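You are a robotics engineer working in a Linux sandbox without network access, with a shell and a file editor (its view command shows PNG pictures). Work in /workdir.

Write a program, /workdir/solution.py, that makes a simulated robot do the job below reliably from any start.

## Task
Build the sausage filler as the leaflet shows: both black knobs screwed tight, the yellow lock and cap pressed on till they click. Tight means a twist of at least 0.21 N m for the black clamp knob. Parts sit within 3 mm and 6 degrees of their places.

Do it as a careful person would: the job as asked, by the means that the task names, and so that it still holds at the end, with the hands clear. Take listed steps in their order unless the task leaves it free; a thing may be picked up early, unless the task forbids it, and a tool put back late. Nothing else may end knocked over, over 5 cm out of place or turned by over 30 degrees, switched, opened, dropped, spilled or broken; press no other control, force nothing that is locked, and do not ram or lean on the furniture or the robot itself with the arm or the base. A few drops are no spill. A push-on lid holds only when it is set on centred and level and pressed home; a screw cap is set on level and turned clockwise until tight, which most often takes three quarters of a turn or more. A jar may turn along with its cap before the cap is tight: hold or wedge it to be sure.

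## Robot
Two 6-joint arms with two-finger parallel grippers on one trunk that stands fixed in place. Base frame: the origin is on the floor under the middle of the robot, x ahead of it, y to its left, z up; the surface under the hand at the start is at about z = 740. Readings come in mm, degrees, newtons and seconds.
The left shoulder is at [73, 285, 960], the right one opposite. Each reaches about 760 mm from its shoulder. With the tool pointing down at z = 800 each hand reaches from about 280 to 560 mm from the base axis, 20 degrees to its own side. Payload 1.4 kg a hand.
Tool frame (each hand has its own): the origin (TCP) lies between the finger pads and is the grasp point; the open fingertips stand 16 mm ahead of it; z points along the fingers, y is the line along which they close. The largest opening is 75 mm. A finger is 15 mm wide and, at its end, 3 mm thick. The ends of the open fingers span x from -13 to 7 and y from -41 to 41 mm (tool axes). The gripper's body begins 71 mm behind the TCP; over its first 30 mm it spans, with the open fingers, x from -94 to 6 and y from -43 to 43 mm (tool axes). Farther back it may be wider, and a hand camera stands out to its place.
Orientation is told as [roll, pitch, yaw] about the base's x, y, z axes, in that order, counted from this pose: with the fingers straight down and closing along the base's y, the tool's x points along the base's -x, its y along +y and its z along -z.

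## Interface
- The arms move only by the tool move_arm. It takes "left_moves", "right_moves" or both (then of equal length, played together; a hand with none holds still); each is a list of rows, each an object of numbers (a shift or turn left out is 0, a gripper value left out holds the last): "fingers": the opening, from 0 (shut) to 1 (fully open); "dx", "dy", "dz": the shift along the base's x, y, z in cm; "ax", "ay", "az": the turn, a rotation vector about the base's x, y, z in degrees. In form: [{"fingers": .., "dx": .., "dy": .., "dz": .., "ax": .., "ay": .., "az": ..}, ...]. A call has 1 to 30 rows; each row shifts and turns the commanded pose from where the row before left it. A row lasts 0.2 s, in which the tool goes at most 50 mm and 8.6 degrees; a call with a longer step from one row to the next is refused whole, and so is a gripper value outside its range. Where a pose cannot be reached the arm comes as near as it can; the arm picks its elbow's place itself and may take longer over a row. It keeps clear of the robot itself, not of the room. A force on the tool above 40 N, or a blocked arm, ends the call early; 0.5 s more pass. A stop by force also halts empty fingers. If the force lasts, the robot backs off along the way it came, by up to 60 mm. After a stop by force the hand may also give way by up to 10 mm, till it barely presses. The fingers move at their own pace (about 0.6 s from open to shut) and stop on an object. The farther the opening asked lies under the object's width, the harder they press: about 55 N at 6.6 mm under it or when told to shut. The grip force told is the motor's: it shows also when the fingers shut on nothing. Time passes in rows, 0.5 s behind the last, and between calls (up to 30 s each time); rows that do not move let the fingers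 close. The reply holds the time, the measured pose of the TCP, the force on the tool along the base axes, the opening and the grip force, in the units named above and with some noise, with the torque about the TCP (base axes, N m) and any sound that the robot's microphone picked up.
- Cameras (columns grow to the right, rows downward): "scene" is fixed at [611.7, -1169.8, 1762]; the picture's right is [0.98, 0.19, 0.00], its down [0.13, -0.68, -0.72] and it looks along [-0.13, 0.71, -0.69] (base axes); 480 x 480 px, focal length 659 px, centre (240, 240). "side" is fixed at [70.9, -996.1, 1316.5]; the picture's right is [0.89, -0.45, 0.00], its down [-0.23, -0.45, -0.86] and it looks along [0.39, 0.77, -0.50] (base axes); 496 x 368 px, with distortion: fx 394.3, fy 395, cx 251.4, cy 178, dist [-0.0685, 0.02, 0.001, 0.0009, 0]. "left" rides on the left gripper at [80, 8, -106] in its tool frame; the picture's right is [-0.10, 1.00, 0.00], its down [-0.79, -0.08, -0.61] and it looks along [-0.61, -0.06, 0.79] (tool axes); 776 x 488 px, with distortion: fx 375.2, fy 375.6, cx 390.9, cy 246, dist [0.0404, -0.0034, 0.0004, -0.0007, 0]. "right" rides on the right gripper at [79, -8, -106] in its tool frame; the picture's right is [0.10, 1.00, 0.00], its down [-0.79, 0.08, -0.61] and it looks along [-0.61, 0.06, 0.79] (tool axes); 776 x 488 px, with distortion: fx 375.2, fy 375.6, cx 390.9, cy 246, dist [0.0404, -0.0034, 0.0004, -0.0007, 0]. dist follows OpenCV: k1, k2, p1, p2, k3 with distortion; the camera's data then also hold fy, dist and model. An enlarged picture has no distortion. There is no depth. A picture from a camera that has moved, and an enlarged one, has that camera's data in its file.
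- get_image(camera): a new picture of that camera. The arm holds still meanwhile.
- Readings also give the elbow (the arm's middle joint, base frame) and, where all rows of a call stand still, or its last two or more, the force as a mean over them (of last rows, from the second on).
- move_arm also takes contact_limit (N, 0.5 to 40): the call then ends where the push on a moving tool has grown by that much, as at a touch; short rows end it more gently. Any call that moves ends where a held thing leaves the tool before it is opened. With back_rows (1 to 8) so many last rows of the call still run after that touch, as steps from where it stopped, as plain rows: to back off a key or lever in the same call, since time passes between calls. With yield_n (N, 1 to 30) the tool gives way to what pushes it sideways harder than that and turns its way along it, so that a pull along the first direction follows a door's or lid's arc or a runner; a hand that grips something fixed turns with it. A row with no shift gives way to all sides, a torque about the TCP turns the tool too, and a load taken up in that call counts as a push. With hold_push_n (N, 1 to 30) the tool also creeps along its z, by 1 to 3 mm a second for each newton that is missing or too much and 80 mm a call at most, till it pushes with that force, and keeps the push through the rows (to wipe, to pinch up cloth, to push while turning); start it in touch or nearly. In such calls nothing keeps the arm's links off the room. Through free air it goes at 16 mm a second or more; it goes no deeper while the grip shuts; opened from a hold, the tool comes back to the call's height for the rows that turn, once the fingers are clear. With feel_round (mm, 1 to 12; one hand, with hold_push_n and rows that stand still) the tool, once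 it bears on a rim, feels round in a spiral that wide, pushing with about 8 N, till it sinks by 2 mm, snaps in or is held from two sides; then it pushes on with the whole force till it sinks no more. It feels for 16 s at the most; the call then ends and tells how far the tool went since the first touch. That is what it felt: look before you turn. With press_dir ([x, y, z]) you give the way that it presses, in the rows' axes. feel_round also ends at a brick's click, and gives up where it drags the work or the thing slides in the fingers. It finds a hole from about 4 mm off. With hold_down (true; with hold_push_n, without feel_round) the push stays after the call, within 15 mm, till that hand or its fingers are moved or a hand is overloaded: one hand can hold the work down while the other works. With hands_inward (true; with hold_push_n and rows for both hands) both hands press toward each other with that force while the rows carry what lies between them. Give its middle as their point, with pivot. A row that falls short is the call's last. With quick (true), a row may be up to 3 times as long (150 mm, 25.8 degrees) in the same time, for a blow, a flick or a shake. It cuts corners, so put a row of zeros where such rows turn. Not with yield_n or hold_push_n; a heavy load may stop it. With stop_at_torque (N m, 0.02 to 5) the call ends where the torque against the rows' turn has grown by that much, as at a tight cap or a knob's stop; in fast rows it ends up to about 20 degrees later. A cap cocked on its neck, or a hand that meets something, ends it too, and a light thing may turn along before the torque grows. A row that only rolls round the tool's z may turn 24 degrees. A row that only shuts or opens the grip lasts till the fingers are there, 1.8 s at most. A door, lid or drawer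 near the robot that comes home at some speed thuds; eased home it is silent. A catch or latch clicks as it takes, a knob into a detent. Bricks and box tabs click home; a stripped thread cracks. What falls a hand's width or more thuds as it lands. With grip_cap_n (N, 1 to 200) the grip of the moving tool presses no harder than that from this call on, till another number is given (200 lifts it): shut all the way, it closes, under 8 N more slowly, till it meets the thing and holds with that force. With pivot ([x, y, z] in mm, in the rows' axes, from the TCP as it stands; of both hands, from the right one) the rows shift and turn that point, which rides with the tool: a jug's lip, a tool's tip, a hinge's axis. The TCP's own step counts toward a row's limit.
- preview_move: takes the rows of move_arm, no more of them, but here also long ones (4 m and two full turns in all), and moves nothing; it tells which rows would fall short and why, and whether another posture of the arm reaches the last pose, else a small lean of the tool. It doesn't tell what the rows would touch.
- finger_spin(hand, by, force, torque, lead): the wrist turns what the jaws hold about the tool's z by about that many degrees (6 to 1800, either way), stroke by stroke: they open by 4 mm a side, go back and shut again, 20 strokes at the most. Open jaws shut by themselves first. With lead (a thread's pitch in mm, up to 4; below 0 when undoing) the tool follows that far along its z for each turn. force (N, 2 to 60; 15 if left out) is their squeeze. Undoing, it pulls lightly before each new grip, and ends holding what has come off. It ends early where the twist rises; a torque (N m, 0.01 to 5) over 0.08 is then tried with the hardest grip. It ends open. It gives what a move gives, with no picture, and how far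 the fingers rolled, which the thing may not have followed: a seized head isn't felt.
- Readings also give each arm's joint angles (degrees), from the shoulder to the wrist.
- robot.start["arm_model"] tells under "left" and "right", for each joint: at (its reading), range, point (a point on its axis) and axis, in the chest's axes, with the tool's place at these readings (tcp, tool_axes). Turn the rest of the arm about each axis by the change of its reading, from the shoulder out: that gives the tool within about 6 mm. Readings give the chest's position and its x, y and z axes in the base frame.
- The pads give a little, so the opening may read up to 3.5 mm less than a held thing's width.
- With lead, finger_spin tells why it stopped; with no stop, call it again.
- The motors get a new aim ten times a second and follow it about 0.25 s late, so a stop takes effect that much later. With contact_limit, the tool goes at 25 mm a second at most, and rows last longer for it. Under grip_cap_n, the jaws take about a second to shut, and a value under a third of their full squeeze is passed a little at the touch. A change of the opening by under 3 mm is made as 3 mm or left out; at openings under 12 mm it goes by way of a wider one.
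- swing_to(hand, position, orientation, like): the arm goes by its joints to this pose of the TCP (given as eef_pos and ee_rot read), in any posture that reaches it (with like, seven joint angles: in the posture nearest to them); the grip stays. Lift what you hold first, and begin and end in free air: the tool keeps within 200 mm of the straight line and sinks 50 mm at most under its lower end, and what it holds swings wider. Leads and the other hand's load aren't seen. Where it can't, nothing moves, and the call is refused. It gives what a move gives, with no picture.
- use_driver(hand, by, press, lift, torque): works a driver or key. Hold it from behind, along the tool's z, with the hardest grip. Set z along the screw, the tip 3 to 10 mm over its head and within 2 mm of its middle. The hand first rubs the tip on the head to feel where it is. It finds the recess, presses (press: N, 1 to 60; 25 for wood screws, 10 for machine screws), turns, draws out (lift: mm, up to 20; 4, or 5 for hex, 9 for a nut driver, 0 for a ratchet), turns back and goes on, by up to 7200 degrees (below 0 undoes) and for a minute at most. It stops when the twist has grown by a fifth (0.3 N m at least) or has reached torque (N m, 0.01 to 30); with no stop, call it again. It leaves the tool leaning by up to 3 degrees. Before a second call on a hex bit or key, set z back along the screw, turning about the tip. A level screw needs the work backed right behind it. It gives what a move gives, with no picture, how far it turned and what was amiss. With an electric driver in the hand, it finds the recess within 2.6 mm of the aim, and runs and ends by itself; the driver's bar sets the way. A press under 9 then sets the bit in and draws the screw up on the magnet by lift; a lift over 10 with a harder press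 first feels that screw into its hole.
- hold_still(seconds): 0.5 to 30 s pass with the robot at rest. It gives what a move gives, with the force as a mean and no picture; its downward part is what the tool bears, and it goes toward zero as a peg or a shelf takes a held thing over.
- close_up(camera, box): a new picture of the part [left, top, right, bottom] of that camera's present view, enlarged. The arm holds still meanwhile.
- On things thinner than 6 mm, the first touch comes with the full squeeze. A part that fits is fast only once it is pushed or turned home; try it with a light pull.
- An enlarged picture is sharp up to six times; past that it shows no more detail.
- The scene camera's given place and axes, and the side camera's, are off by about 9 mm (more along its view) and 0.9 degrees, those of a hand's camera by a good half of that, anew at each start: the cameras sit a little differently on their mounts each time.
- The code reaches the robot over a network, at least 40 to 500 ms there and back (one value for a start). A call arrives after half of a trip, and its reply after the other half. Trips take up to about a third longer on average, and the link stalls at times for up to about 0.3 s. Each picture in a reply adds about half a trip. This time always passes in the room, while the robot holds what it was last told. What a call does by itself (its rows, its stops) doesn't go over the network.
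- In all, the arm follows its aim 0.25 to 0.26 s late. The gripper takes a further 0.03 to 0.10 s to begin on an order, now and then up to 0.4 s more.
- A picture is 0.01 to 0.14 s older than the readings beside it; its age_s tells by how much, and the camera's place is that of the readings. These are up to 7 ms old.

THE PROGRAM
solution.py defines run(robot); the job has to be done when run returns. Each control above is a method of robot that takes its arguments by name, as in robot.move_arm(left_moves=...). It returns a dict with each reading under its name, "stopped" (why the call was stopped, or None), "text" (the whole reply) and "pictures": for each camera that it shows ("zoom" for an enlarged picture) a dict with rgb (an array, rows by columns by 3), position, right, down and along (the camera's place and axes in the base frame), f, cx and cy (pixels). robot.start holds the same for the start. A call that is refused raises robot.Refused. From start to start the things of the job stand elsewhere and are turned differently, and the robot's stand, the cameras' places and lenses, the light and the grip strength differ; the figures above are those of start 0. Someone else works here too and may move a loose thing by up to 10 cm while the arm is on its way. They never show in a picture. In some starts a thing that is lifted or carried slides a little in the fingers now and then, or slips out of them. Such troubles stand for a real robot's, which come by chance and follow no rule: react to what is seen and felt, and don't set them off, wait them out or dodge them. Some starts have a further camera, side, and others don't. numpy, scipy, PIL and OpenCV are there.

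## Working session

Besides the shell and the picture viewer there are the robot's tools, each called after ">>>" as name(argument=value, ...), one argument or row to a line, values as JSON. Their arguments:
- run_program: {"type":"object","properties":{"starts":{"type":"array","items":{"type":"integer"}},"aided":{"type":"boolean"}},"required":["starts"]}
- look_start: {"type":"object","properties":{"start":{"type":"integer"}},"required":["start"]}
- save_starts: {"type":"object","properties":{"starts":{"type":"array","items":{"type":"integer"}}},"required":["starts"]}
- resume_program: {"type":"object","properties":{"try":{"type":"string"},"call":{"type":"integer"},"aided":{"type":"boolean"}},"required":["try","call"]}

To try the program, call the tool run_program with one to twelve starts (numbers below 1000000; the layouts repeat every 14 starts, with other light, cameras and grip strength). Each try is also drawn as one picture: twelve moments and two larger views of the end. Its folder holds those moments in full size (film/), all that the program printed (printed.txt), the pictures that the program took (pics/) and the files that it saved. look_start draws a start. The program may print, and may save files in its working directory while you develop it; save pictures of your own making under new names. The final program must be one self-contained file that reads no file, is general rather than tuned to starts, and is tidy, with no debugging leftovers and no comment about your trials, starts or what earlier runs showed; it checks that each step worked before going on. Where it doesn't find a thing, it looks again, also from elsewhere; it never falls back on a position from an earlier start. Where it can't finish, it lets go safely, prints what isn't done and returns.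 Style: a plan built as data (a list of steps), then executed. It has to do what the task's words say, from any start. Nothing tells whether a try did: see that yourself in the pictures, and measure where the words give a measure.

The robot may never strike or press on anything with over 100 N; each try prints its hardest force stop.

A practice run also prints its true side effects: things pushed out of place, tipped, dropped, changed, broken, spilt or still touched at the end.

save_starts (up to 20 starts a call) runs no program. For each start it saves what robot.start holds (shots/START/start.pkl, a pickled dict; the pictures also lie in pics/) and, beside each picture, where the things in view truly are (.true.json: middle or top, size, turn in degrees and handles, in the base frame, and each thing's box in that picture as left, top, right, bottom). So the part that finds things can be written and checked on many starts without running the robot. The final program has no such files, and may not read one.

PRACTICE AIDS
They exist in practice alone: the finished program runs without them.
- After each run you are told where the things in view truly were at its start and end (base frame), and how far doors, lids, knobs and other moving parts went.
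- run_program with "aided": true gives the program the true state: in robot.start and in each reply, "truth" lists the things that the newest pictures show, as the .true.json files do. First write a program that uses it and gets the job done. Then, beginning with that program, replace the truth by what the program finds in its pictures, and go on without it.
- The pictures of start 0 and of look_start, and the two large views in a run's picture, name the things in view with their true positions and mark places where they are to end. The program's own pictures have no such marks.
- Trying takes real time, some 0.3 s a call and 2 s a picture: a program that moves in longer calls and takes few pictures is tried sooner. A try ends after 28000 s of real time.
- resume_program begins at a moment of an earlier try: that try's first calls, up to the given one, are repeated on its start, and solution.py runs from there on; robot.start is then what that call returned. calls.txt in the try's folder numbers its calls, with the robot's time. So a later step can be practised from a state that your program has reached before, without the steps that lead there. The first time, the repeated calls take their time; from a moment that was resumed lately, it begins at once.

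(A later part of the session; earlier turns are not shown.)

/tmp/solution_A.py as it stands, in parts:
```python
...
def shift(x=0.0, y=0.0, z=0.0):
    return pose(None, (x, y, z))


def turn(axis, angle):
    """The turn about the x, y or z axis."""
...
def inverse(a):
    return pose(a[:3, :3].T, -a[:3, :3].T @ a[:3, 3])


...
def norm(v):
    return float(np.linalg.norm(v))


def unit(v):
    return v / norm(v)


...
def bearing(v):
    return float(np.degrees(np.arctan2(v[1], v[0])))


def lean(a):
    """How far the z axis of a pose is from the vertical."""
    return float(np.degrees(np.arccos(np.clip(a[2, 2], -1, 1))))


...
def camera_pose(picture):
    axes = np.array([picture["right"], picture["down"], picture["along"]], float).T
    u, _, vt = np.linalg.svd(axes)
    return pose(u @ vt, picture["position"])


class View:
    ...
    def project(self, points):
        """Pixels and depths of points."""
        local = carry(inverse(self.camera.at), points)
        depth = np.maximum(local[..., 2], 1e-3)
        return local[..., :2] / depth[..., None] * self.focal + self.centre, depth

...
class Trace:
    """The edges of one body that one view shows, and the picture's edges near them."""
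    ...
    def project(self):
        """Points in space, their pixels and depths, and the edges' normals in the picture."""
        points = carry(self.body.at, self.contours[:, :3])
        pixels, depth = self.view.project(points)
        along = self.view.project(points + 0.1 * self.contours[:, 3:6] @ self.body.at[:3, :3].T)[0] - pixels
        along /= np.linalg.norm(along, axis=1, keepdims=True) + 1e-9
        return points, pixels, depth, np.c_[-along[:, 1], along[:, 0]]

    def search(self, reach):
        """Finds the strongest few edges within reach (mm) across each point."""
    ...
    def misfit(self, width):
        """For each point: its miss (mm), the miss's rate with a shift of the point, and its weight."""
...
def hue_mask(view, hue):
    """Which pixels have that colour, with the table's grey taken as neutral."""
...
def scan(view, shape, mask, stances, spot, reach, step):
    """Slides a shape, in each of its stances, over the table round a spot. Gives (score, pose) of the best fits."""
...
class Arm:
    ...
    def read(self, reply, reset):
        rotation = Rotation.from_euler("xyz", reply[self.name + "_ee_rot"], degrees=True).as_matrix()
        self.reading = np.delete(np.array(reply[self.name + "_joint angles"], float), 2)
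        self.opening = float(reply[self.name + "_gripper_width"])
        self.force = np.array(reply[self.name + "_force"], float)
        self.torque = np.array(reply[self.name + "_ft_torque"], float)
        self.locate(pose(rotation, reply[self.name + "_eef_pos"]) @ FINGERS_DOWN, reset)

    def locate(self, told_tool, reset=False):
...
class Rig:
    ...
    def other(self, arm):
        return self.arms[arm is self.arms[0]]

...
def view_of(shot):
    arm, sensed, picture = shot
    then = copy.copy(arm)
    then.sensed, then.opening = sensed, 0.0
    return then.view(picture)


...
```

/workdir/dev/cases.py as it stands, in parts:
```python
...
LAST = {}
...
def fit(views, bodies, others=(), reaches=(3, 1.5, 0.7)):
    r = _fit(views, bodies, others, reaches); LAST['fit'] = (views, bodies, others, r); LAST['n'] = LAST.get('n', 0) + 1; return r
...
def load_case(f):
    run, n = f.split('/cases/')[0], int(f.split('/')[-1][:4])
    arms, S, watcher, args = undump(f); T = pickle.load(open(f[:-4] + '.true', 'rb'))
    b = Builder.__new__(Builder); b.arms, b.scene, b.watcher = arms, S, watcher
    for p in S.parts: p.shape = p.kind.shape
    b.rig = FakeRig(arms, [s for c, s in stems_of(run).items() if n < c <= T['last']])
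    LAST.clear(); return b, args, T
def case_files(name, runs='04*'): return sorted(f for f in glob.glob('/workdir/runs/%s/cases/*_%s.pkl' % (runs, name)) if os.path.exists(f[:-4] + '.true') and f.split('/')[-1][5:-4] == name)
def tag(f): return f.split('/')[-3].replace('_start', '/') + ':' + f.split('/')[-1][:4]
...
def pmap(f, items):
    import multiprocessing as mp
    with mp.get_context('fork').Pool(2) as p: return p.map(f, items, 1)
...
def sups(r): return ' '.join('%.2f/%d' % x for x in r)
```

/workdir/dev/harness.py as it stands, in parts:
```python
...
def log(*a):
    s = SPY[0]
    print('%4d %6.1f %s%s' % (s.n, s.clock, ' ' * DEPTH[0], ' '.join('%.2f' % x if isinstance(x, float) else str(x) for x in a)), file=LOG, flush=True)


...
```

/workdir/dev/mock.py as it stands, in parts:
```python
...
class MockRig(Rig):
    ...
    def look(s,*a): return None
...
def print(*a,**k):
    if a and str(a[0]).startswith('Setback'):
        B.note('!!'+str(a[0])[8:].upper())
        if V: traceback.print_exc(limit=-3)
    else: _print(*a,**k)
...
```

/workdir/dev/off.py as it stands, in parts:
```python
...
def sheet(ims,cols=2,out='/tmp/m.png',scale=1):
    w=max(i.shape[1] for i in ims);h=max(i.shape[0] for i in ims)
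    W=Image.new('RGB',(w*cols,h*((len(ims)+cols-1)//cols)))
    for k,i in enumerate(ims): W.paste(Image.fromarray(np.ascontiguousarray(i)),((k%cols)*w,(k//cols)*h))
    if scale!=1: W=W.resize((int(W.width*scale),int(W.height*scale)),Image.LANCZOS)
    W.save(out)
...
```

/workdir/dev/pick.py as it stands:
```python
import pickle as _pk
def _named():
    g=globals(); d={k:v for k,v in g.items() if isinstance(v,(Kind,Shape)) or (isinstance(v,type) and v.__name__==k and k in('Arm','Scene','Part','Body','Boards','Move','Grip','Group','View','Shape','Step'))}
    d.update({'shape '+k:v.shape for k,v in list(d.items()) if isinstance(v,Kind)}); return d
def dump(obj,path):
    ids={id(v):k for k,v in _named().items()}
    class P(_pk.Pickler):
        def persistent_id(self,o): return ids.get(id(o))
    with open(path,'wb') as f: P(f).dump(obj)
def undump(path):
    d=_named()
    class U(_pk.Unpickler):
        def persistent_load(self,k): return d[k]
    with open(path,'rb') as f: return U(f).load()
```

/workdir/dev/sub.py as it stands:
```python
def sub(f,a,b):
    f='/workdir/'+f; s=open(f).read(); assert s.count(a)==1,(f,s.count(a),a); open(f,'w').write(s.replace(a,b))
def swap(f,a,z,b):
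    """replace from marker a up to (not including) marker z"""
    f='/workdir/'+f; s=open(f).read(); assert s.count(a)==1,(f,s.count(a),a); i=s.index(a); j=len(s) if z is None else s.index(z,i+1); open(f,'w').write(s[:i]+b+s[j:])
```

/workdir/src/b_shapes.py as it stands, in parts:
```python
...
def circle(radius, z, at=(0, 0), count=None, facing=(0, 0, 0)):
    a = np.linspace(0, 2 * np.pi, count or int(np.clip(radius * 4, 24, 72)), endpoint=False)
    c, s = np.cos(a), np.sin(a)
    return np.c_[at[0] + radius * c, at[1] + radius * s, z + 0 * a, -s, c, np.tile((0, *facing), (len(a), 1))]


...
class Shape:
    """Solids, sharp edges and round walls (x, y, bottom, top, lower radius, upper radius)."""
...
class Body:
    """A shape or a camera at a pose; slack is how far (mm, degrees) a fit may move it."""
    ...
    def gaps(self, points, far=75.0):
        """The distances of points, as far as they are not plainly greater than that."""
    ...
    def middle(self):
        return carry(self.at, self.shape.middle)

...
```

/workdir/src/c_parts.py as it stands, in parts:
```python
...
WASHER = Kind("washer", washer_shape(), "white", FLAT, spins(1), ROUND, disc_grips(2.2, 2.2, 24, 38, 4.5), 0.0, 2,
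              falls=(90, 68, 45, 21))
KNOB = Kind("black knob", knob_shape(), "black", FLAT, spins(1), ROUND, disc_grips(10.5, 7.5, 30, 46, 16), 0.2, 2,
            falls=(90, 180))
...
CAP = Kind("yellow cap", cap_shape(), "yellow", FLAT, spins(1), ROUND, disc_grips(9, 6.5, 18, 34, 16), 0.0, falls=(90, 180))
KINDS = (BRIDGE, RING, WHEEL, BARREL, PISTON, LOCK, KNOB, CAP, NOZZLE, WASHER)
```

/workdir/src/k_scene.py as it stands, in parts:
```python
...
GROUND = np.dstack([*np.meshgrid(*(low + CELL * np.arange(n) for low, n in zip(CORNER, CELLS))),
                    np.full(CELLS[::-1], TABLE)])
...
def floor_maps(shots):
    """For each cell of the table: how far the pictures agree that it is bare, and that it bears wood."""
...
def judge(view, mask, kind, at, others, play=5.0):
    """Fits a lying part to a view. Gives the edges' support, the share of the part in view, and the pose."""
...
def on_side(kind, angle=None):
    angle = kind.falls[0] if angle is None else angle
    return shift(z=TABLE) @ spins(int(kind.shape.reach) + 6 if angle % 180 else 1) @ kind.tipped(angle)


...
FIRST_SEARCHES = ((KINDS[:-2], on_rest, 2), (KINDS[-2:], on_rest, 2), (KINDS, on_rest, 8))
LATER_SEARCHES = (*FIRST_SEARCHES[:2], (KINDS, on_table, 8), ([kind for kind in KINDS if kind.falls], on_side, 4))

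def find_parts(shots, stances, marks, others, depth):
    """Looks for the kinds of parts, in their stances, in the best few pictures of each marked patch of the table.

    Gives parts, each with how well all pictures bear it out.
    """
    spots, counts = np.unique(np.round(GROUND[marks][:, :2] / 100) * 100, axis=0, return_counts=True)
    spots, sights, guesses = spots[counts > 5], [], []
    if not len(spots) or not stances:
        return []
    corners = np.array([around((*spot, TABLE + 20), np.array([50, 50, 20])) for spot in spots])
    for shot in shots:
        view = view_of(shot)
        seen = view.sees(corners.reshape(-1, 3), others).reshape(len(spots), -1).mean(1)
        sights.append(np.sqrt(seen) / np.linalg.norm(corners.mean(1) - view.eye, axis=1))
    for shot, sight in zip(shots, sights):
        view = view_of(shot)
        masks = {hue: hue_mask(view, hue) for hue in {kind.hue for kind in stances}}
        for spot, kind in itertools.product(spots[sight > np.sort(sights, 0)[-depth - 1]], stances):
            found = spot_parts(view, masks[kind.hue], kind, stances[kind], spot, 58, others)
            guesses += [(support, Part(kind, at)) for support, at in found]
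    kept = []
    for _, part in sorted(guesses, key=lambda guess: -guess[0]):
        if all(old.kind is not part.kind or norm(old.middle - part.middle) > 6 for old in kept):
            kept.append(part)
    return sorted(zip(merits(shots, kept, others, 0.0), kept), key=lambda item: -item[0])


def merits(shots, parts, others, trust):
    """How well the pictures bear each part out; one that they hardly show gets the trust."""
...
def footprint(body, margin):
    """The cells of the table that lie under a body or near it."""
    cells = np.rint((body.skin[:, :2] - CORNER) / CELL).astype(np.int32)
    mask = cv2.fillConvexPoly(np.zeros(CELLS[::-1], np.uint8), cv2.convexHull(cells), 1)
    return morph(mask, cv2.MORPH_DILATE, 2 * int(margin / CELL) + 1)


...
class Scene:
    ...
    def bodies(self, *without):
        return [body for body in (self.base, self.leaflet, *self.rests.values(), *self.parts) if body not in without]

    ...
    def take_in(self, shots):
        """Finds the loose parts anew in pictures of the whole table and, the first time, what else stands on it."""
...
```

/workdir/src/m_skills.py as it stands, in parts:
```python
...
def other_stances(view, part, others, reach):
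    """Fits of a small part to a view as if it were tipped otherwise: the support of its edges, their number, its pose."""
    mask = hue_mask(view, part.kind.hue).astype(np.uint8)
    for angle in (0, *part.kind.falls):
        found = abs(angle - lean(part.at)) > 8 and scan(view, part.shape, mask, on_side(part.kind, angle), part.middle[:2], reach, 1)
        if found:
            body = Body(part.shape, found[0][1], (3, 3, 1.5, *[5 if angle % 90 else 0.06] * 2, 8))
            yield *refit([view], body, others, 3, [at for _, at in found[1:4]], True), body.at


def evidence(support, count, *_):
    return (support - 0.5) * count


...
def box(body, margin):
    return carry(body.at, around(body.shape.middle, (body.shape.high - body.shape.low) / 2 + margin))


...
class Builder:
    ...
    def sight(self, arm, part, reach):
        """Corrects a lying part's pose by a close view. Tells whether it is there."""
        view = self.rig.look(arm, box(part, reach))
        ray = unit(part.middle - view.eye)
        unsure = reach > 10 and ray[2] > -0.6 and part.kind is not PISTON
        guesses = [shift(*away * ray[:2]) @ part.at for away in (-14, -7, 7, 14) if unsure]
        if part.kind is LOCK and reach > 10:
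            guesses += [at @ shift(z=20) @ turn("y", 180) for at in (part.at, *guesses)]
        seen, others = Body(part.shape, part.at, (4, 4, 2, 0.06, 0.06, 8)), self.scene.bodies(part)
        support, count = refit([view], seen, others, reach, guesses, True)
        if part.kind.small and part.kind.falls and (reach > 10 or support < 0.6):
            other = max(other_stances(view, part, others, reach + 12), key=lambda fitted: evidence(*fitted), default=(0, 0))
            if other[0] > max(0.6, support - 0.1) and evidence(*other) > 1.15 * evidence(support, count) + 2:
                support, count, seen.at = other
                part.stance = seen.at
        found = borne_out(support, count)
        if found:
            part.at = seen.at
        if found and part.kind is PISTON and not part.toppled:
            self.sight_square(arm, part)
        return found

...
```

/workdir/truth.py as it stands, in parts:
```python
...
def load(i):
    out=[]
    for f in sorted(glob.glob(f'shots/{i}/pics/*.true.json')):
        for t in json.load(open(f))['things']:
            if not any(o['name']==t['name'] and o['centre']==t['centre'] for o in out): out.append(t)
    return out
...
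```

```bash
cd /workdir; export OMP_NUM_THREADS=1 OPENBLAS_NUM_THREADS=1; cat > /tmp/p6.py <<'EOF'
exec(open('/workdir/dev/cases.py').read())
import ast
def shots_of(b):
    shots=[]
    for k,p in enumerate(b.rig.pics):
        arm=b.arms[k%2]; arm.held=None; arm.locate(camera_pose(p)@inverse(arm.told_mount),True); shots.append((arm,arm.sensed,p))
    return shots
def one(run):
    l=[l for l in open('/workdir/runs/%s/log.txt'%run) if '#### truth' in l][0]; n=int(l.split()[0]); truth=ast.literal_eval(l.split('truth')[1].strip())
    f=[f for f in case_files('look_round',run) if int(f.split('/')[-1][:4])<n][-1]
    b,args,T=load_case(f); S=b.scene; shots=shots_of(b); out=[run+' '+' '.join('%s@%s(%.0f,%.0f)'%(t[0][-4:],t[1],*t[2][:2]) for t in truth)]
    _fp=find_parts
    def fp(shots,stances,marks,others,depth):
        r=_fp(shots,stances,marks,others,depth)
        if stances: out.append('   d%d '%depth+' '.join('%s@%.0f(%.0f,%.0f)%.2f'%(p.kind.name[-4:],lean(p.at),*p.middle[:2],m) for m,p in r if m>0.35)+' marks '+str([int(marks[np.linalg.norm(GROUND[...,:2]-t[2][:2],axis=2)<40].sum()) for t in truth]))
        return r
    globals()['find_parts']=fp; t0=time.process_time()
    S.take_in(shots); globals()['find_parts']=_fp
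    out.append('   => '+' '.join('%s@%.0f(%.0f,%.0f)'%(p.kind.name[-4:],lean(p.at),*p.middle[:2]) for p in S.parts if p.kind in (KNOB,CAP,WASHER))+' cpu %.0f'%(time.process_time()-t0))
    return '\n'.join(out)
for r in pmap(one,['050_start%d'%k for k in (0,1,3,6,8,11)]): print(r)
EOF
python3 /tmp/p6.py
```

```text
050_start0 sher@0(453,-368) sher@90(310,-445) knob@180(537,-568) knob@90(311,-156)  cap@87(383,-204)
   d2 knob@0(537,-575)0.62  cap@0(382,-209)0.58 knob@0(310,-160)0.41 knob@0(543,-574)0.41 marks [54, 50, 140, 128, 93]
   d2 sher@0(455,-373)0.75 sher@0(317,-450)0.40 sher@0(312,-81)0.35 marks [54, 50, 18, 128, 16]
   d8 sher@0(289,-95)0.43 knob@0(310,-160)0.41 sher@0(317,-450)0.40 sher@0(488,37)0.39 knob@0(543,-569)0.39 sher@0(312,-81)0.35 marks [0, 50, 18, 128, 16]
   d4 knob@90(312,-161)0.74 sher@90(312,-450)0.64 sher@90(669,158)0.63 sher@90(574,7)0.62 knob@90(311,-153)0.57 sher@89(663,-124)0.46 sher@90(656,-128)0.43 sher@90(627,80)0.43 sher@90(750,258)0.43 sher@90(599,105)0.43 sher@90(743,4)0.42 sher@90(644,-137)0.42 sher@90(441,326)0.41 sher@90(306,-444)0.40 sher@90(795,-0)0.40 sher@90(613,157)0.40 sher@92(435,324)0.39 sher@90(246,543)0.37 sher@89(755,11)0.37 sher@91(384,56)0.36 sher@90(779,5)0.36 sher@90(574,-483)0.36 marks [0, 50, 18, 128, 16]
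   => knob@0(537,-575)  cap@0(382,-209) sher@0(455,-373) knob@90(312,-161) sher@90(312,-450) cpu 33
050_start1 sher@0(390,-120) sher@90(360,-445) knob@180(403,17) knob@90(364,-380)  cap@87(347,-177)
   d2  cap@0(343,-175)0.53 knob@0(405,14)0.44 knob@0(369,-377)0.42 knob@0(437,-351)0.40 marks [108, 54, 128, 113, 80]
   d2 sher@0(391,-120)0.72 marks [63, 54, 128, 113, 9]
   d8 sher@0(391,-120)0.72 knob@0(401,20)0.58 sher@0(390,-114)0.48 sher@0(345,288)0.44 knob@0(405,14)0.44 knob@0(403,25)0.43 knob@0(369,-377)0.42 knob@0(437,-351)0.40 marks [1, 54, 128, 113, 9]
   d4 knob@90(366,-377)0.74 sher@91(359,-445)0.64 sher@90(433,346)0.54 sher@90(366,266)0.48 sher@92(804,66)0.46 sher@91(642,-91)0.45 sher@90(395,229)0.43 sher@91(689,-311)0.42 sher@91(466,-144)0.42 sher@90(359,-387)0.42 sher@91(420,-117)0.41 sher@89(466,-114)0.41 sher@90(559,490)0.39 knob@89(425,-349)0.39 knob@90(457,-372)0.39 sher@90(759,257)0.38 sher@90(731,519)0.37 sher@90(745,525)0.36 sher@90(433,225)0.36 sher@89(468,388)0.36 sher@90(801,186)0.36 sher@89(432,389)0.35 marks [1, 54, 0, 113, 9]
   =>  cap@0(343,-175) sher@0(391,-120) knob@0(401,20) knob@90(366,-377) sher@90(359,-445) cpu 27
050_start3 sher@90(265,-478) sher@0(352,-494) knob@90(260,162) knob@90(429,-414)  cap@87(262,-396)
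   d2  cap@0(261,-399)0.50 knob@0(264,163)0.46 marks [60, 55, 125, 138, 64]
   d2 sher@0(351,-498)0.72 marks [60, 55, 125, 138, 1]
   d8 sher@0(352,-498)0.70 sher@0(376,200)0.48 knob@0(264,163)0.46 sher@0(372,208)0.45 marks [60, 0, 125, 138, 1]
   d4 sher@90(548,82)0.80 knob@91(260,161)0.79 sher@90(622,-249)0.64 sher@90(265,-475)0.58 sher@89(634,-242)0.56 sher@91(712,-206)0.53 sher@90(484,15)0.51 knob@90(428,-413)0.50 sher@89(608,-254)0.49 sher@90(731,-201)0.48 knob@90(673,743)0.48 sher@90(420,294)0.47 sher@91(440,296)0.47 knob@90(652,721)0.47 knob@90(547,44)0.44 sher@90(406,299)0.44 sher@91(742,-196)0.43 sher@90(461,42)0.43 sher@90(575,-179)0.43 sher@90(460,50)0.43 sher@91(419,-430)0.41 sher@90(347,-497)0.39 sher@90(595,-163)0.39 sher@91(611,-162)0.39 sher@90(560,-212)0.39 sher@91(442,-405)0.38 sher@90(430,-277)0.38 sher@90(470,241)0.37 sher@89(381,193)0.37 sher@89(429,11)0.37 knob@90(580,643)0.37 sher@90(348,-487)0.36 sher@90(447,193)0.36 sher@90(706,-199)0.35 knob@92(208,-257)0.35 marks [60, 0, 125, 138, 1]
   =>  cap@0(261,-399) sher@0(351,-498) sher@90(548,82) knob@90(260,161) cpu 30
050_start6 
   d2 knob@0(339,-568)0.68  cap@1(418,211)0.48  cap@0(471,-466)0.44 knob@0(290,152)0.38 marks []
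   d2 sher@0(444,-95)0.65 marks []
   d8  cap@1(418,211)0.48  cap@0(469,-459)0.47  cap@0(413,216)0.45  cap@0(471,-466)0.44 sher@0(436,239)0.39  cap@0(427,233)0.38 knob@0(290,152)0.38 marks []
   d4  cap@90(473,-465)0.74 knob@90(284,148)0.63 sher@90(257,482)0.62 knob@91(291,148)0.60 sher@89(586,-143)0.54 sher@90(574,124)0.53 sher@90(344,416)0.52 sher@89(579,-145)0.47 sher@92(371,18)0.46 knob@91(378,-352)0.44 sher@89(340,-188)0.43 sher@91(266,477)0.43 sher@88(376,33)0.43 knob@90(677,858)0.40 sher@88(339,243)0.40 knob@90(687,836)0.40 sher@91(342,179)0.40 knob@90(696,848)0.40 sher@91(392,-350)0.39 sher@89(378,41)0.39 knob@90(675,850)0.39 knob@90(290,142)0.38 sher@90(561,291)0.38 sher@90(208,49)0.37 sher@90(219,243)0.37 sher@90(703,-60)0.37 knob@90(658,856)0.37 marks []
   => knob@0(339,-568) sher@0(444,-95)  cap@90(473,-465) knob@90(284,148) sher@90(257,482) cpu 33
050_start8 sher@90(313,497) sher@0(370,3) knob@90(267,85) knob@90(305,-362)  cap@87(394,-560)
   d2  cap@0(394,-566)0.58 knob@0(305,-366)0.40 marks [44, 56, 115, 111, 62]
   d2 sher@0(372,5)0.72 marks [44, 56, 115, 111, 4]
   d8 knob@0(305,-366)0.40 sher@0(312,494)0.36 marks [44, 0, 115, 111, 4]
   d4 knob@90(267,85)0.72 sher@90(312,498)0.64 knob@90(308,-364)0.59 knob@90(330,650)0.56 sher@91(545,285)0.52 sher@92(342,375)0.51 knob@90(324,-438)0.49 sher@91(703,-90)0.49 sher@89(428,141)0.48 sher@90(593,360)0.45 knob@90(283,-441)0.44 sher@90(393,267)0.42 knob@90(341,-460)0.42 sher@91(351,-458)0.41 sher@90(663,-514)0.38 knob@90(308,-355)0.38 sher@90(336,177)0.38 sher@89(378,373)0.38 sher@91(349,-144)0.37 knob@90(268,91)0.36 sher@90(258,82)0.35 marks [44, 0, 115, 111, 4]
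   =>  cap@0(394,-566) sher@0(372,5) knob@90(267,85) sher@90(312,498) knob@90(308,-364) cpu 26
050_start11 sher@0(534,-494) sher@90(349,-564) knob@180(284,-566) knob@90(272,-96)  cap@87(258,-484)
   d2 knob@0(285,-569)0.63  cap@1(257,-487)0.57 marks [61, 57, 109, 161, 64]
   d2 sher@0(535,-501)0.67 sher@0(262,-486)0.49 sher@0(406,63)0.39 marks [61, 57, 1, 159, 13]
   d8 sher@0(535,-501)0.67 sher@0(262,-486)0.49 knob@0(274,-94)0.49 sher@0(533,-494)0.48 sher@0(407,63)0.39 marks [0, 57, 1, 159, 13]
   d4 sher@90(691,-280)0.73 knob@90(272,-101)0.69 sher@90(682,-278)0.69 knob@90(271,-95)0.59 sher@89(655,-278)0.57 sher@91(157,443)0.56 sher@89(290,-443)0.53 sher@90(739,-281)0.51 sher@89(203,282)0.49 sher@89(754,-286)0.49 sher@90(643,41)0.49 sher@91(475,-360)0.44 sher@91(421,-44)0.44 sher@92(381,-43)0.43 sher@89(354,-565)0.43 sher@89(376,-15)0.43 knob@90(459,-626)0.42 sher@92(381,-36)0.42 sher@90(422,-58)0.42 sher@91(426,-41)0.42 sher@89(249,-144)0.41 knob@93(177,226)0.41 sher@89(577,43)0.41 sher@90(344,-267)0.40 sher@89(194,480)0.40 sher@90(527,-496)0.40 sher@90(348,-562)0.40 sher@89(449,-613)0.39 sher@90(235,-151)0.38 knob@89(616,757)0.38 sher@89(250,480)0.38 sher@90(618,56)0.37 knob@93(176,186)0.37 sher@91(205,273)0.37 knob@90(281,-565)0.36 knob@90(576,747)0.36 sher@88(381,-49)0.36 sher@90(532,-500)0.36 knob@93(178,327)0.36 knob@93(178,350)0.36 sher@90(391,-531)0.35 marks [0, 57, 1, 159, 13]
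   => knob@0(285,-569)  cap@0(257,-487) sher@0(535,-501) sher@90(691,-280) knob@90(272,-101) cpu 36
```

```bash
cd /workdir; export OMP_NUM_THREADS=1 OPENBLAS_NUM_THREADS=1; cat > /tmp/p7.py <<'EOF'
exec(open('/tmp/p6.py').read().split('def one(run)')[0])
def one(run):
    l=[l for l in open('/workdir/runs/%s/log.txt'%run) if '#### truth' in l][0]; n=int(l.split()[0]); truth=ast.literal_eval(l.split('truth')[1].strip())
    f=[f for f in case_files('look_round',run) if int(f.split('/')[-1][:4])<n][-1]
    b,args,T=load_case(f); S=b.scene; shots=shots_of(b); out=[run]; bare,_=floor_maps(shots); views=[view_of(s) for s in shots]
    _fp=find_parts
    def fp(shots,stances,marks,others,depth):
        r=_fp(shots,stances,marks,others,depth)
        if depth==4:
            for m,p in r:
                true=any(norm(p.middle[:2]-t[2][:2])<10 and t[0][-4:]==p.kind.name[-4:] for t in truth)
                if m>0.5 or true:
                    J=[(judge(v,hue_mask(v,p.kind.hue),p.kind,p.at,others)[:2],(300/norm(p.middle-v.eye))**2,abs(unit(p.middle-v.eye)@p.at[:3,2])) for v in views]
                    J=[(s,sh*w,c) for (s,sh),w,c in J if sh]
                    out.append(' %s %s(%.0f,%.0f) m%.2f bare %.2f marks %.2f gap %.0f W%.1f | '%('T' if true else '-',p.kind.name[-4:],*p.middle[:2],m,bare[footprint(p,4)].mean(),marks[footprint(p,8)].mean(),min(o.gaps(p.skin).min() for o in others),sum(j[1] for j in J))+' '.join('%.2f/%.1f/%.1f'%j for j in J))
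        return r
    globals()['find_parts']=fp
    S.take_in(shots); globals()['find_parts']=_fp
    return '\n'.join(out)
for r in pmap(one,['050_start%d'%k for k in (0,1,3,6,8,11)]): print(r)
EOF
python3 /tmp/p7.py
```

```text
050_start0
 T knob(312,-161) m0.74 bare 0.10 marks 0.87 gap 50 W1.4 | 0.74/0.6/0.1 0.82/0.4/0.7 0.85/0.4/0.5
 T sher(312,-450) m0.64 bare 0.25 marks 0.66 gap 82 W1.2 | 0.73/0.4/0.2 0.61/0.2/0.4 0.69/0.6/0.3
 - sher(669,158) m0.63 bare 0.68 marks 0.00 gap -1 W0.3 | 0.65/0.1/0.0 1.00/0.2/0.0
 - sher(574,7) m0.62 bare 0.19 marks 0.00 gap -2 W0.3 | 0.99/0.2/0.0 0.61/0.1/0.1
 T knob(311,-153) m0.57 bare 0.10 marks 0.81 gap 43 W1.4 | 0.48/0.6/0.0 0.62/0.4/0.7 0.80/0.4/0.6
 T sher(306,-444) m0.40 bare 0.51 marks 0.45 gap 85 W1.2 | 0.56/0.4/0.0 0.53/0.2/0.6 0.34/0.6/0.3
050_start1
 T knob(366,-377) m0.74 bare 0.11 marks 0.80 gap 49 W1.1 | 0.90/0.4/0.0 0.75/0.6/0.4
 T sher(359,-445) m0.64 bare 0.19 marks 0.74 gap 90 W1.0 | 0.45/0.4/0.6 0.85/0.6/0.1
 - sher(433,346) m0.54 bare 0.25 marks 0.16 gap 43 W1.4 | 0.39/0.2/0.9 0.79/0.7/0.0 0.33/0.5/0.3
 T sher(390,-121) m0.31 bare 0.09 marks 0.00 gap -1 W2.4 | 0.32/0.7/0.2 0.46/0.6/0.4 0.12/0.3/0.8 0.30/0.4/0.6 0.29/0.4/0.7
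050_start3
 - sher(548,82) m0.80 bare 0.51 marks 0.00 gap 0 W0.7 | 0.68/0.1/0.1 0.96/0.6/0.0
 T knob(260,161) m0.79 bare 0.10 marks 0.80 gap 63 W1.5 | 0.85/0.5/0.5 0.90/0.4/0.6 0.80/0.7/0.3
 - sher(622,-249) m0.64 bare 0.22 marks 0.14 gap 2 W1.1 | 0.79/0.6/0.0 0.69/0.4/0.1 0.13/0.1/0.8
 T sher(265,-475) m0.58 bare 0.47 marks 0.57 gap 64 W1.2 | 0.62/0.4/0.6 0.58/0.1/0.9 0.64/0.7/0.0
 - sher(634,-242) m0.56 bare 0.20 marks 0.24 gap 3 W0.9 | 0.71/0.5/0.1 0.48/0.4/0.2
 - sher(712,-206) m0.53 bare 0.22 marks 0.06 gap 1 W1.3 | 0.70/0.4/0.1 0.46/0.2/0.8 0.68/0.3/0.0 0.41/0.3/0.7 0.38/0.2/0.7
 - sher(484,15) m0.51 bare 0.47 marks 0.00 gap 2 W2.1 | 0.57/0.1/0.3 0.20/0.4/0.7 0.32/0.4/0.7 0.52/0.2/0.2 0.84/0.6/0.0 0.66/0.3/0.2 0.30/0.1/0.9
 T knob(428,-413) m0.50 bare 0.16 marks 0.86 gap 59 W1.2 | 0.77/0.4/0.4 0.36/0.7/0.2 0.70/0.2/0.9
 T sher(347,-497) m0.39 bare 0.21 marks 0.00 gap -1 W1.3 | 0.21/0.3/0.5 0.32/0.5/0.2 0.65/0.5/0.5
 T sher(348,-487) m0.36 bare 0.33 marks 0.00 gap -1 W1.3 | 0.66/0.4/0.7 0.28/0.4/0.4 0.29/0.5/0.3
050_start6
 -  cap(473,-465) m0.74 bare 0.12 marks 0.35 gap 62 W2.5 | 0.88/0.3/0.3 0.82/0.5/0.3 0.50/0.1/0.9 0.87/0.5/0.4 0.69/0.7/0.1 0.73/0.4/0.2
 - knob(284,148) m0.63 bare 0.15 marks 0.82 gap 90 W2.3 | 0.69/0.4/0.3 0.74/0.4/0.2 0.59/0.5/0.2 0.42/0.3/0.4 0.73/0.7/0.2
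 - sher(257,482) m0.62 bare 0.32 marks 0.61 gap 69 W1.3 | 0.65/0.8/0.3 0.43/0.1/0.3 0.77/0.5/0.0
 - knob(291,148) m0.60 bare 0.04 marks 0.94 gap 90 W2.4 | 0.65/0.4/0.3 0.74/0.4/0.3 0.48/0.5/0.2 0.48/0.3/0.3 0.75/0.7/0.3 0.44/0.1/0.1
 - sher(586,-143) m0.54 bare 0.13 marks 0.07 gap 8 W1.2 | 0.55/0.6/0.1 0.82/0.4/0.1 0.24/0.2/0.7
 - sher(574,124) m0.53 bare 0.49 marks 0.00 gap 3 W2.4 | 0.72/0.2/0.2 0.34/0.2/0.7 0.22/0.4/0.7 0.51/0.3/0.2 0.31/0.3/0.8 0.90/0.6/0.0 0.61/0.3/0.2 0.33/0.1/0.9
 - sher(344,416) m0.52 bare 0.26 marks 0.03 gap -1 W1.0 | 0.96/0.6/0.0 0.00/0.1/0.8 0.15/0.4/0.6
050_start8
 T knob(267,85) m0.72 bare 0.06 marks 0.90 gap 90 W1.8 | 0.70/0.4/0.2 0.66/0.4/0.3 0.84/0.3/0.4 0.81/0.7/0.3
 T sher(312,498) m0.64 bare 0.28 marks 0.58 gap 90 W1.0 | 0.65/0.7/0.2 0.79/0.4/0.3
 T knob(308,-364) m0.59 bare 0.06 marks 0.83 gap 49 W1.3 | 0.62/0.5/0.1 0.36/0.2/0.7 0.74/0.5/0.5
 - knob(330,650) m0.56 bare 0.00 marks 0.54 gap 90 W0.5 | 0.67/0.5/0.0
 - sher(545,285) m0.52 bare 0.24 marks 0.00 gap 1 W1.6 | 0.68/0.7/0.0 0.28/0.1/0.8 0.51/0.5/0.1 0.41/0.3/0.0
 - sher(342,375) m0.51 bare 0.27 marks 0.02 gap 0 W1.0 | 0.86/0.7/0.1 0.06/0.4/0.5
 T knob(308,-355) m0.38 bare 0.20 marks 0.71 gap 57 W1.3 | 0.30/0.5/0.0 0.85/0.2/0.7 0.36/0.5/0.5
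 T knob(268,91) m0.36 bare 0.15 marks 0.75 gap 90 W1.8 | 0.49/0.4/0.5 0.25/0.4/0.6 0.31/0.3/0.2 0.41/0.7/0.4
 T knob(272,78) m0.35 bare 0.17 marks 0.79 gap 90 W2.2 | 0.32/0.4/0.7 0.37/0.2/0.6 0.49/0.4/0.6 0.42/0.5/0.5 0.28/0.7/0.1
050_start11
 - sher(691,-280) m0.73 bare 0.06 marks 0.02 gap 4 W0.8 | 0.74/0.3/0.1 0.89/0.5/0.0
 T knob(272,-101) m0.69 bare 0.07 marks 0.88 gap 34 W2.0 | 0.78/0.6/0.3 0.47/0.5/0.2 0.90/0.4/0.7 0.79/0.4/0.7
 - sher(682,-278) m0.69 bare 0.05 marks 0.00 gap 4 W0.8 | 0.77/0.3/0.0 0.77/0.5/0.0
 T knob(271,-95) m0.59 bare 0.10 marks 0.86 gap 38 W2.0 | 0.78/0.6/0.3 0.39/0.5/0.2 0.91/0.4/0.7 0.34/0.4/0.7
 - sher(655,-278) m0.57 bare 0.60 marks 0.00 gap 3 W0.9 | 0.65/0.4/0.0 0.65/0.1/0.8 0.61/0.5/0.0
 - sher(157,443) m0.56 bare 0.48 marks 0.00 gap 90 W0.6 | 0.04/0.1/0.3 0.82/0.5/0.0
 - sher(290,-443) m0.53 bare 0.23 marks 0.00 gap 38 W1.2 | 0.08/0.4/0.6 0.18/0.1/0.9 0.95/0.7/0.0
 - sher(739,-281) m0.51 bare 0.49 marks 0.02 gap 7 W1.0 | 0.15/0.1/0.7 0.73/0.3/0.0 0.69/0.4/0.0 0.22/0.2/0.7
 T sher(354,-565) m0.43 bare 0.06 marks 0.77 gap 42 W1.4 | 0.33/0.3/0.7 0.52/0.6/0.5 0.46/0.5/0.3
 T sher(527,-496) m0.40 bare 0.29 marks 0.00 gap -1 W1.9 | 0.27/0.2/0.7 0.46/0.4/0.6 0.28/0.5/0.4 0.42/0.6/0.5 0.65/0.3/0.7
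 T sher(348,-562) m0.40 bare 0.39 marks 0.54 gap 37 W1.2 | 0.38/0.6/0.4 0.49/0.5/0.4
 T knob(281,-565) m0.36 bare 0.22 marks 0.00 gap -5 W0.7 | 0.36/0.4/0.3 0.50/0.3/0.4
 T sher(532,-500) m0.36 bare 0.16 marks 0.00 gap -1 W1.9 | 0.15/0.2/0.8 0.29/0.4/0.7 0.25/0.4/0.5 0.62/0.5/0.5 0.39/0.3/0.7
 T knob(287,-569) m0.34 bare 0.02 marks 0.00 gap -5 W0.5 | 0.46/0.3/0.4 0.35/0.2/0.4
```

```bash
cd /workdir; cp -r src /tmp/src_bak12; export OMP_NUM_THREADS=1 OPENBLAS_NUM_THREADS=1; cat > /tmp/e1.py <<'EOF'
exec(open('/workdir/dev/sub.py').read())
sub('src/k_scene.py','''    return sorted(zip(merits(shots, kept, others, 0.0), kept), key=lambda item: -item[0])
''','''    apart = [0.5 + 0.9 * marks[footprint(part, 8)].mean() if part.toppled else 1 for part in kept]
    return sorted(zip(merits(shots, kept, others, 0.0) * apart, kept), key=lambda item: -item[0])
''')
sub('src/k_scene.py','''    Gives parts, each with how well all pictures bear it out.
''','''    Gives parts, each with how well all pictures bear it out; a toppled one also has to fill such a patch.
''')
sub('src/k_scene.py','''([kind for kind in KINDS if kind.falls], on_side, 4))''','''([kind for kind in KINDS if kind.falls], on_side, 4),
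                  ((KNOB, CAP), functools.partial(on_side, angle=180), 4))''')
sub('src/m_skills.py','''        found = abs(angle - lean(part.at)) > 8 and scan(view, part.shape, mask, on_side(part.kind, angle), part.middle[:2], reach, 1)
''','''        found = max(angle, lean(part.at)) > 4 and scan(view, part.shape, mask, on_side(part.kind, angle), part.middle[:2], reach, 1)
''')
sub('src/m_skills.py','''            if other[0] > max(0.6, support - 0.1) and evidence(*other) > 1.15 * evidence(support, count) + 2:
''','''            doubt = 1.15 * evidence(support, count) + 2 if lean(part.at) < 4 else evidence(support, count) - 3
            if other[0] > max(0.6, support - 0.1) and evidence(*other) > doubt:
''')
EOF
python3 /tmp/e1.py; cat > /tmp/p8.py <<'EOF'
exec(open('/workdir/dev/cases.py').read())
fs=case_files('sight','04[6-8]*')+case_files('sight','050*')
def kindof(f):
    arms,S,w,args=undump(f); return args[1].kind.name, args[-1]
K=dict(zip(fs,pmap(kindof,fs)))
P=[f for f in fs if K[f][0] in ('black knob','yellow cap') and K[f][1]>10]
print(len(P))
def one(f):
    b,args,T=load_case(f); arm,part=args[:2]; l0=lean(part.at); ok=b.sight(arm,part,args[-1]); v=LAST['fit'][0][0]
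    return dict(f=f,kind=part.kind.name,ok=ok,l0=l0,at=part.at,tilt=T['tilt'],yaw=T['yaw'],abs=T['abs'])
res=pmap(one,P); pickle.dump(res,open('/tmp/r8.pkl','wb'))
EOF
time python3 /tmp/p8.py
```

```text
249
real	1m42.703s
user	2m54.629s
sys	0m7.996s
```

```bash
cd /workdir; export OMP_NUM_THREADS=1 OPENBLAS_NUM_THREADS=1; cat > /tmp/p9.py <<'EOF'
exec(open('/workdir/dev/cases.py').read())
res=pickle.load(open('/tmp/r8.pkl','rb'))
KE=Shape(KNOB.shape.solids,[circle(r,z) for r,z in ((15.05,4.1),(15.05,16.9),(4.28,16.9),(10.1,4.1),(10.1,0),(4.5,0))],[(0,0,4.1,16.9,15.05,15.05),(0,0,0,4.1,10.1,10.1)])
CE=Shape(CAP.shape.solids,[circle(9,0),circle(9,15),circle(3.7,0)],[(0,0,0,15,9,9),(0,0,15,16.4,9,4.5)])
def one(r):
    b,args,T=load_case(r['f']); arm,part=args[:2]; v=b.rig.look(arm,box(part,args[-1])); others=b.scene.bodies(part)
    shape,h=(KE,10.5) if part.kind is KNOB else (CE,7.5); out=[]
    for at in (r['at'],r['at']@shift(z=2*h)@turn('x',180)):
        body=Body(shape,at,(3,3,3,0.06,0.06,4)); out.append(fit([v],[body],others,(2.5,1.2,0.6,0.5))[0])
    return out
O=pmap(one,res)
for k in ('black knob','yellow cap'):
    good=[evidence(*o[0])-evidence(*o[1]) for r,o in zip(res,O) if r['kind']==k and r['tilt']==0 and lean(r['at'])<5 and r['ok']]
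    print(k,'upright',len(good),np.sort(good)[:12],np.median(good))
for r,o in zip(res,O):
    d=evidence(*o[0])-evidence(*o[1])
    if r['tilt']!=0 and (r['tilt'] is not None or lean(r['at'])>5) or lean(r['at'])>5 or d<5:
        print(tag(r['f']),r['kind'][-4:],int(r['ok']),'%.0f>%.0f true %s'%(r['l0'],lean(r['at']),r['tilt']),'ax %.0f yaw %s'%(bearing(r['at'][:,2]),r['yaw']),sups(o),'d %.0f'%d)
EOF
time python3 /tmp/p9.py
```

```text
black knob upright 122 [ 6.2  6.4 10.1 13.3 14.7 15.  15.4 15.9 18.2 19.  21.6 22.2] 41.859877084904426
yellow cap upright 42 [2.3 4.1 4.3 4.4 4.6 6.2 6.2 6.3 6.9 6.9 7.  7.7] 8.914570849407022
046/43:1161  cap 1 0>0 true 0 ax 165 yaw -111.0 0.91/66 0.75/90 d 4
048/60:1118  cap 1 0>0 true 0 ax 85 yaw -49.0 0.97/66 0.80/90 d 4
050/0:0071 knob 1 84>90 true 90 ax 78 yaw -12.0 0.93/179 0.69/152 d 47
050/0:0076 knob 1 84>90 true 90 ax 78 yaw -12.0 0.94/151 0.48/181 d 69
050/0:0094 knob 1 158>180 true 180 ax -19 yaw 6.0 0.83/179 0.72/140 d 29
050/0:0098  cap 1 0>0 true 0 ax 152 yaw -119.0 0.89/65 0.76/89 d 2
050/0:0113  cap 1 84>90 true 87 ax -92 yaw -2.0 0.93/76 0.90/46 d 14
050/0:0153 knob 1 84>90 true 90 ax 97 yaw -173.0 0.91/100 0.71/102 d 20
050/0:0184 knob 1 90>90 true 90 ax 97 yaw -173.0 0.90/101 0.75/103 d 15
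050/0:0203 knob 1 0>0 true 180 ax 109 yaw 6.0 0.71/123 0.71/193 d -15
050/0:0220 knob 1 0>0 true None ax 72 yaw None 0.74/123 0.75/193 d -19
050/0:0224  cap 1 0>90 true None ax 88 yaw None 0.64/98 0.66/68 d 2
050/0:0231  cap 1 90>90 true None ax 89 yaw None 0.88/65 0.72/89 d 5
050/1:0074 knob 1 84>0 true 90 ax 40 yaw -131.0 0.66/79 0.57/138 d 3
050/1:0078 knob 1 0>90 true 90 ax -41 yaw -131.0 0.67/101 0.91/99 d -23
050/1:0081 knob 1 90>90 true 90 ax 139 yaw -131.0 0.90/139 0.66/178 d 27
050/1:0094 knob 1 30>180 true None ax 52 yaw None 0.89/178 0.80/140 d 27
050/1:0100 knob 1 180>180 true None ax -74 yaw None 0.80/178 0.76/137 d 18
050/1:0115 knob 1 158>180 true 180 ax 46 yaw 10.0 0.74/193 0.77/123 d 13
050/1:0121  cap 1 0>0 true 0 ax 121 yaw -111.0 0.92/65 0.76/89 d 4
050/1:0135  cap 1 84>90 true 87 ax 117 yaw -154.0 0.90/98 0.90/69 d 12
050/1:0177 knob 1 84>90 true 90 ax 43 yaw -48.0 0.94/179 0.75/152 d 41
050/1:0207 knob 1 90>90 true 90 ax 43 yaw -48.0 0.93/147 0.56/178 d 53
050/1:0223 knob 1 30>0 true 180 ax 46 yaw -10.0 0.78/133 0.80/180 d -16
050/1:0227 knob 1 0>0 true 180 ax -17 yaw 10.0 0.85/122 0.73/192 d -0
050/1:0241 knob 1 0>0 true 180 ax 21 yaw 1.0 0.84/122 0.73/192 d -2
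050/1:0245  cap 1 0>90 true 87 ax -63 yaw -154.0 0.84/98 0.79/68 d 14
050/1:0248  cap 1 90>90 true 87 ax -63 yaw -154.0 0.93/97 0.88/68 d 15
050/1:0262  cap 1 30>0 true 0 ax -175 yaw -50.0 0.98/66 0.80/90 d 5
050/11:0074 knob 1 84>90 true 90 ax 123 yaw -146.0 0.87/127 0.52/197 d 43
050/11:0078 knob 1 84>90 true 90 ax 123 yaw -146.0 0.93/92 0.64/95 d 27
050/11:0094 knob 1 158>180 true 180 ax -74 yaw -161.0 0.80/180 0.68/137 d 29
050/11:0115  cap 1 84>84 true 87 ax -111 yaw -20.0 0.81/69 0.80/98 d -8
050/11:0188 knob 1 84>90 true 90 ax 66 yaw -24.0 0.92/180 0.69/152 d 47
050/11:0218 knob 1 90>90 true 90 ax 66 yaw -24.0 0.91/122 0.62/192 d 27
050/11:0242 knob 1 0>0 true 180 ax -46 yaw -161.0 0.79/122 0.70/192 d -3
050/11:0258 knob 1 0>0 true None ax -78 yaw None 0.78/122 0.67/192 d 1
050/11:0262  cap 1 0>90 true None ax -110 yaw None 0.69/90 0.73/64 d 2
050/11:0265  cap 1 90>90 true None ax -112 yaw None 0.88/98 0.82/69 d 15
050/3:0074 knob 1 84>90 true 90 ax -33 yaw -123.0 0.93/181 0.73/153 d 43
050/3:0124  cap 1 84>90 true 87 ax -49 yaw 42.0 0.86/56 0.85/56 d 1
050/3:0160 knob 1 84>90 true 90 ax 86 yaw 176.0 0.74/152 0.91/138 d -20
050/3:0189 knob 1 90>90 true 90 ax -32 yaw -123.0 0.92/179 0.65/150 d 53
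050/3:0208 knob 1 90>90 true 90 ax -94 yaw 176.0 0.93/179 0.59/150 d 63
050/3:0227  cap 1 0>90 true 87 ax 131 yaw 42.0 0.78/66 0.68/90 d 3
050/3:0230  cap 1 90>90 true 87 ax -49 yaw 42.0 0.78/89 0.80/66 d 5
050/3:0243  cap 1 90>90 true 87 ax -65 yaw 26.0 0.77/89 0.79/66 d 5
050/3:0247  cap 1 90>90 true 87 ax 115 yaw 26.0 0.57/65 0.44/89 d 10
050/3:0264  cap 1 30>0 true None ax 94 yaw None 0.97/64 0.90/88 d -5
050/6:0076 knob 1 84>90 true 90 ax -102 yaw -12.0 0.95/152 0.78/138 d 30
050/6:0081 knob 1 84>90 true 90 ax 78 yaw -12.0 0.68/102 0.95/102 d -27
050/6:0095 knob 1 158>180 true None ax -86 yaw None 0.81/181 0.73/137 d 24
050/6:0114  cap 1 84>84 true None ax 72 yaw None 0.83/69 0.75/98 d -2
050/6:0160 knob 1 84>90 true None ax -5 yaw None 0.92/174 0.72/149 d 41
050/6:0192 knob 1 90>90 true None ax -5 yaw None 0.92/179 0.64/148 d 53
050/6:0211 knob 1 0>0 true None ax -105 yaw None 0.80/122 0.72/192 d -4
050/6:0227 knob 1 0>0 true 180 ax -79 yaw 155.0 0.79/122 0.72/192 d -7
050/6:0231  cap 1 0>90 true 87 ax 73 yaw -19.0 0.82/98 0.76/68 d 14
050/6:0234  cap 1 90>90 true 87 ax 73 yaw -19.0 0.77/90 0.77/67 d 6
050/8:0072 knob 1 84>90 true 90 ax 178 yaw -92.0 0.81/110 0.93/98 d -8
050/8:0122  cap 1 84>90 true 87 ax 52 yaw 150.0 0.80/98 0.83/69 d 7
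050/8:0238 knob 1 84>90 true 90 ax 45 yaw -45.0 0.93/103 0.69/101 d 25
050/8:0268 knob 1 90>90 true 90 ax -2 yaw -92.0 0.93/179 0.60/150 d 62
050/8:0287 knob 1 90>90 true 90 ax 45 yaw -45.0 0.91/146 0.53/179 d 55
050/8:0301 knob 1 30>180 true 180 ax -38 yaw 144.0 0.81/178 0.67/139 d 31
050/8:0306 knob 1 180>0 true 180 ax -114 yaw 144.0 0.91/93 0.68/176 d 5
050/8:0320 knob 1 100>90 true 90 ax 126 yaw -144.0 0.81/127 0.74/197 d -8
050/8:0324 knob 1 100>90 true 90 ax 129 yaw -144.0 0.78/123 0.76/193 d -15
050/8:0327 knob 1 90>90 true 90 ax 124 yaw -144.0 0.81/127 0.80/197 d -20
050/8:0343 knob 1 30>180 true None ax -70 yaw None 0.75/198 0.78/128 d 13
050/8:0347 knob 1 180>180 true None ax -42 yaw None 0.85/178 0.66/139 d 41
050/8:0365 knob 1 100>90 true 90 ax 56 yaw -34.0 0.63/80 0.95/82 d -26
050/8:0369 knob 1 90>90 true 90 ax -124 yaw -34.0 0.93/144 0.54/180 d 55
050/8:0384 knob 1 30>180 true 180 ax -71 yaw 176.0 0.83/181 0.71/139 d 30
050/8:0388 knob 1 180>180 true 180 ax -57 yaw 176.0 0.81/180 0.66/140 d 34
050/8:0405 knob 1 100>90 true 90 ax -82 yaw -172.0 0.68/100 0.94/102 d -26
050/8:0409 knob 1 90>90 true 90 ax 99 yaw -172.0 0.94/147 0.59/181 d 48
050/8:0422 knob 1 30>180 true None ax -49 yaw None 0.81/179 0.70/138 d 27
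050/8:0426 knob 1 180>180 true None ax -59 yaw None 0.83/179 0.67/139 d 35
050/8:0440 knob 1 100>90 true 90 ax 30 yaw -60.0 0.65/103 0.93/103 d -29
050/8:0444  cap 1 0>90 true 87 ax 59 yaw 150.0 0.69/98 0.76/68 d 1
050/8:0447  cap 1 90>90 true 87 ax 153 yaw 150.0 0.67/98 0.62/69 d 8
050/8:0462  cap 1 30>0 true 180 ax 120 yaw 53.0 0.98/66 0.80/90 d 4
real	0m9.675s
user	0m16.524s
sys	0m0.679s
```

```bash
cd /workdir; export OMP_NUM_THREADS=1 OPENBLAS_NUM_THREADS=1; cat > /tmp/p10.py <<'EOF'
exec(open('/workdir/dev/cases.py').read())
res={tag(r['f']):r for r in pickle.load(open('/tmp/r8.pkl','rb'))}
ims=[]
for t,flip in (('050/0:0094',0),('050/0:0203',1),('050/1:0227',1),('050/11:0242',1),('050/8:0384',0),('050/8:0324',1),('050/8:0462',1),('050/1:0121',1),('050/3:0243',0),('050/3:0124',0),('050/8:0444',0),('050/1:0248',0)):
    r=res[t]; b,args,T=load_case(r['f']); arm,part=args[:2]; v=b.rig.look(arm,box(part,args[-1])); others=b.scene.bodies(part)
    KE=Shape(KNOB.shape.solids,[circle(r_,z) for r_,z in ((15.05,4.1),(15.05,16.9),(4.28,16.9),(10.1,4.1),(10.1,0),(4.5,0))],[(0,0,4.1,16.9,15.05,15.05),(0,0,0,4.1,10.1,10.1)])
    CE=Shape(CAP.shape.solids,[circle(9,0),circle(9,15),circle(3.7,0)],[(0,0,0,15,9,9),(0,0,15,16.4,9,4.5)])
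    shape,h=(KE,10.5) if part.kind is KNOB else (CE,7.5)
    body=Body(shape,r['at']@shift(z=2*h)@turn('x',180) if flip else r['at'],(3,3,3,0.06,0.06,4)); s=fit([v],[body],others,(2.5,1.2,0.6,0.5))[0]
    px=v.project(body.middle)[0]; rr=(21 if part.kind is KNOB else 15)*v.focal[0]/norm(body.middle-v.eye)
    im=np.exp(v.tone)-25; im=np.clip(255*(im/(140 if part.kind is KNOB else 255))**0.6,0,255).astype(np.uint8)
    M=np.array([[-165/rr,0,165+165*px[0]/rr],[0,-165/rr,165+165*px[1]/rr]]); im=cv2.warpAffine(im,M,(330,330))
    tr=Trace(v,body,[body]); tr.search(0.5); w=tr.misfit(0.3)[3]
    for u,ww in zip(tr.project()[1]@M[:,:2].T+M[:,2],w): cv2.circle(im,(int(u[0]*16),int(u[1]*16)),20,(int(255*(1-ww)),int(255*ww),0),-1,cv2.LINE_AA,4)
    cv2.putText(im,'%s %s %.2f/%d'%(t[4:],T['tilt'],*s),(2,12),0,.45,(0,0,255),1); ims.append(im)
sheet(ims,4)
EOF
rm /tmp/m.png; python3 /tmp/p10.py
```

```text
(no output)
```

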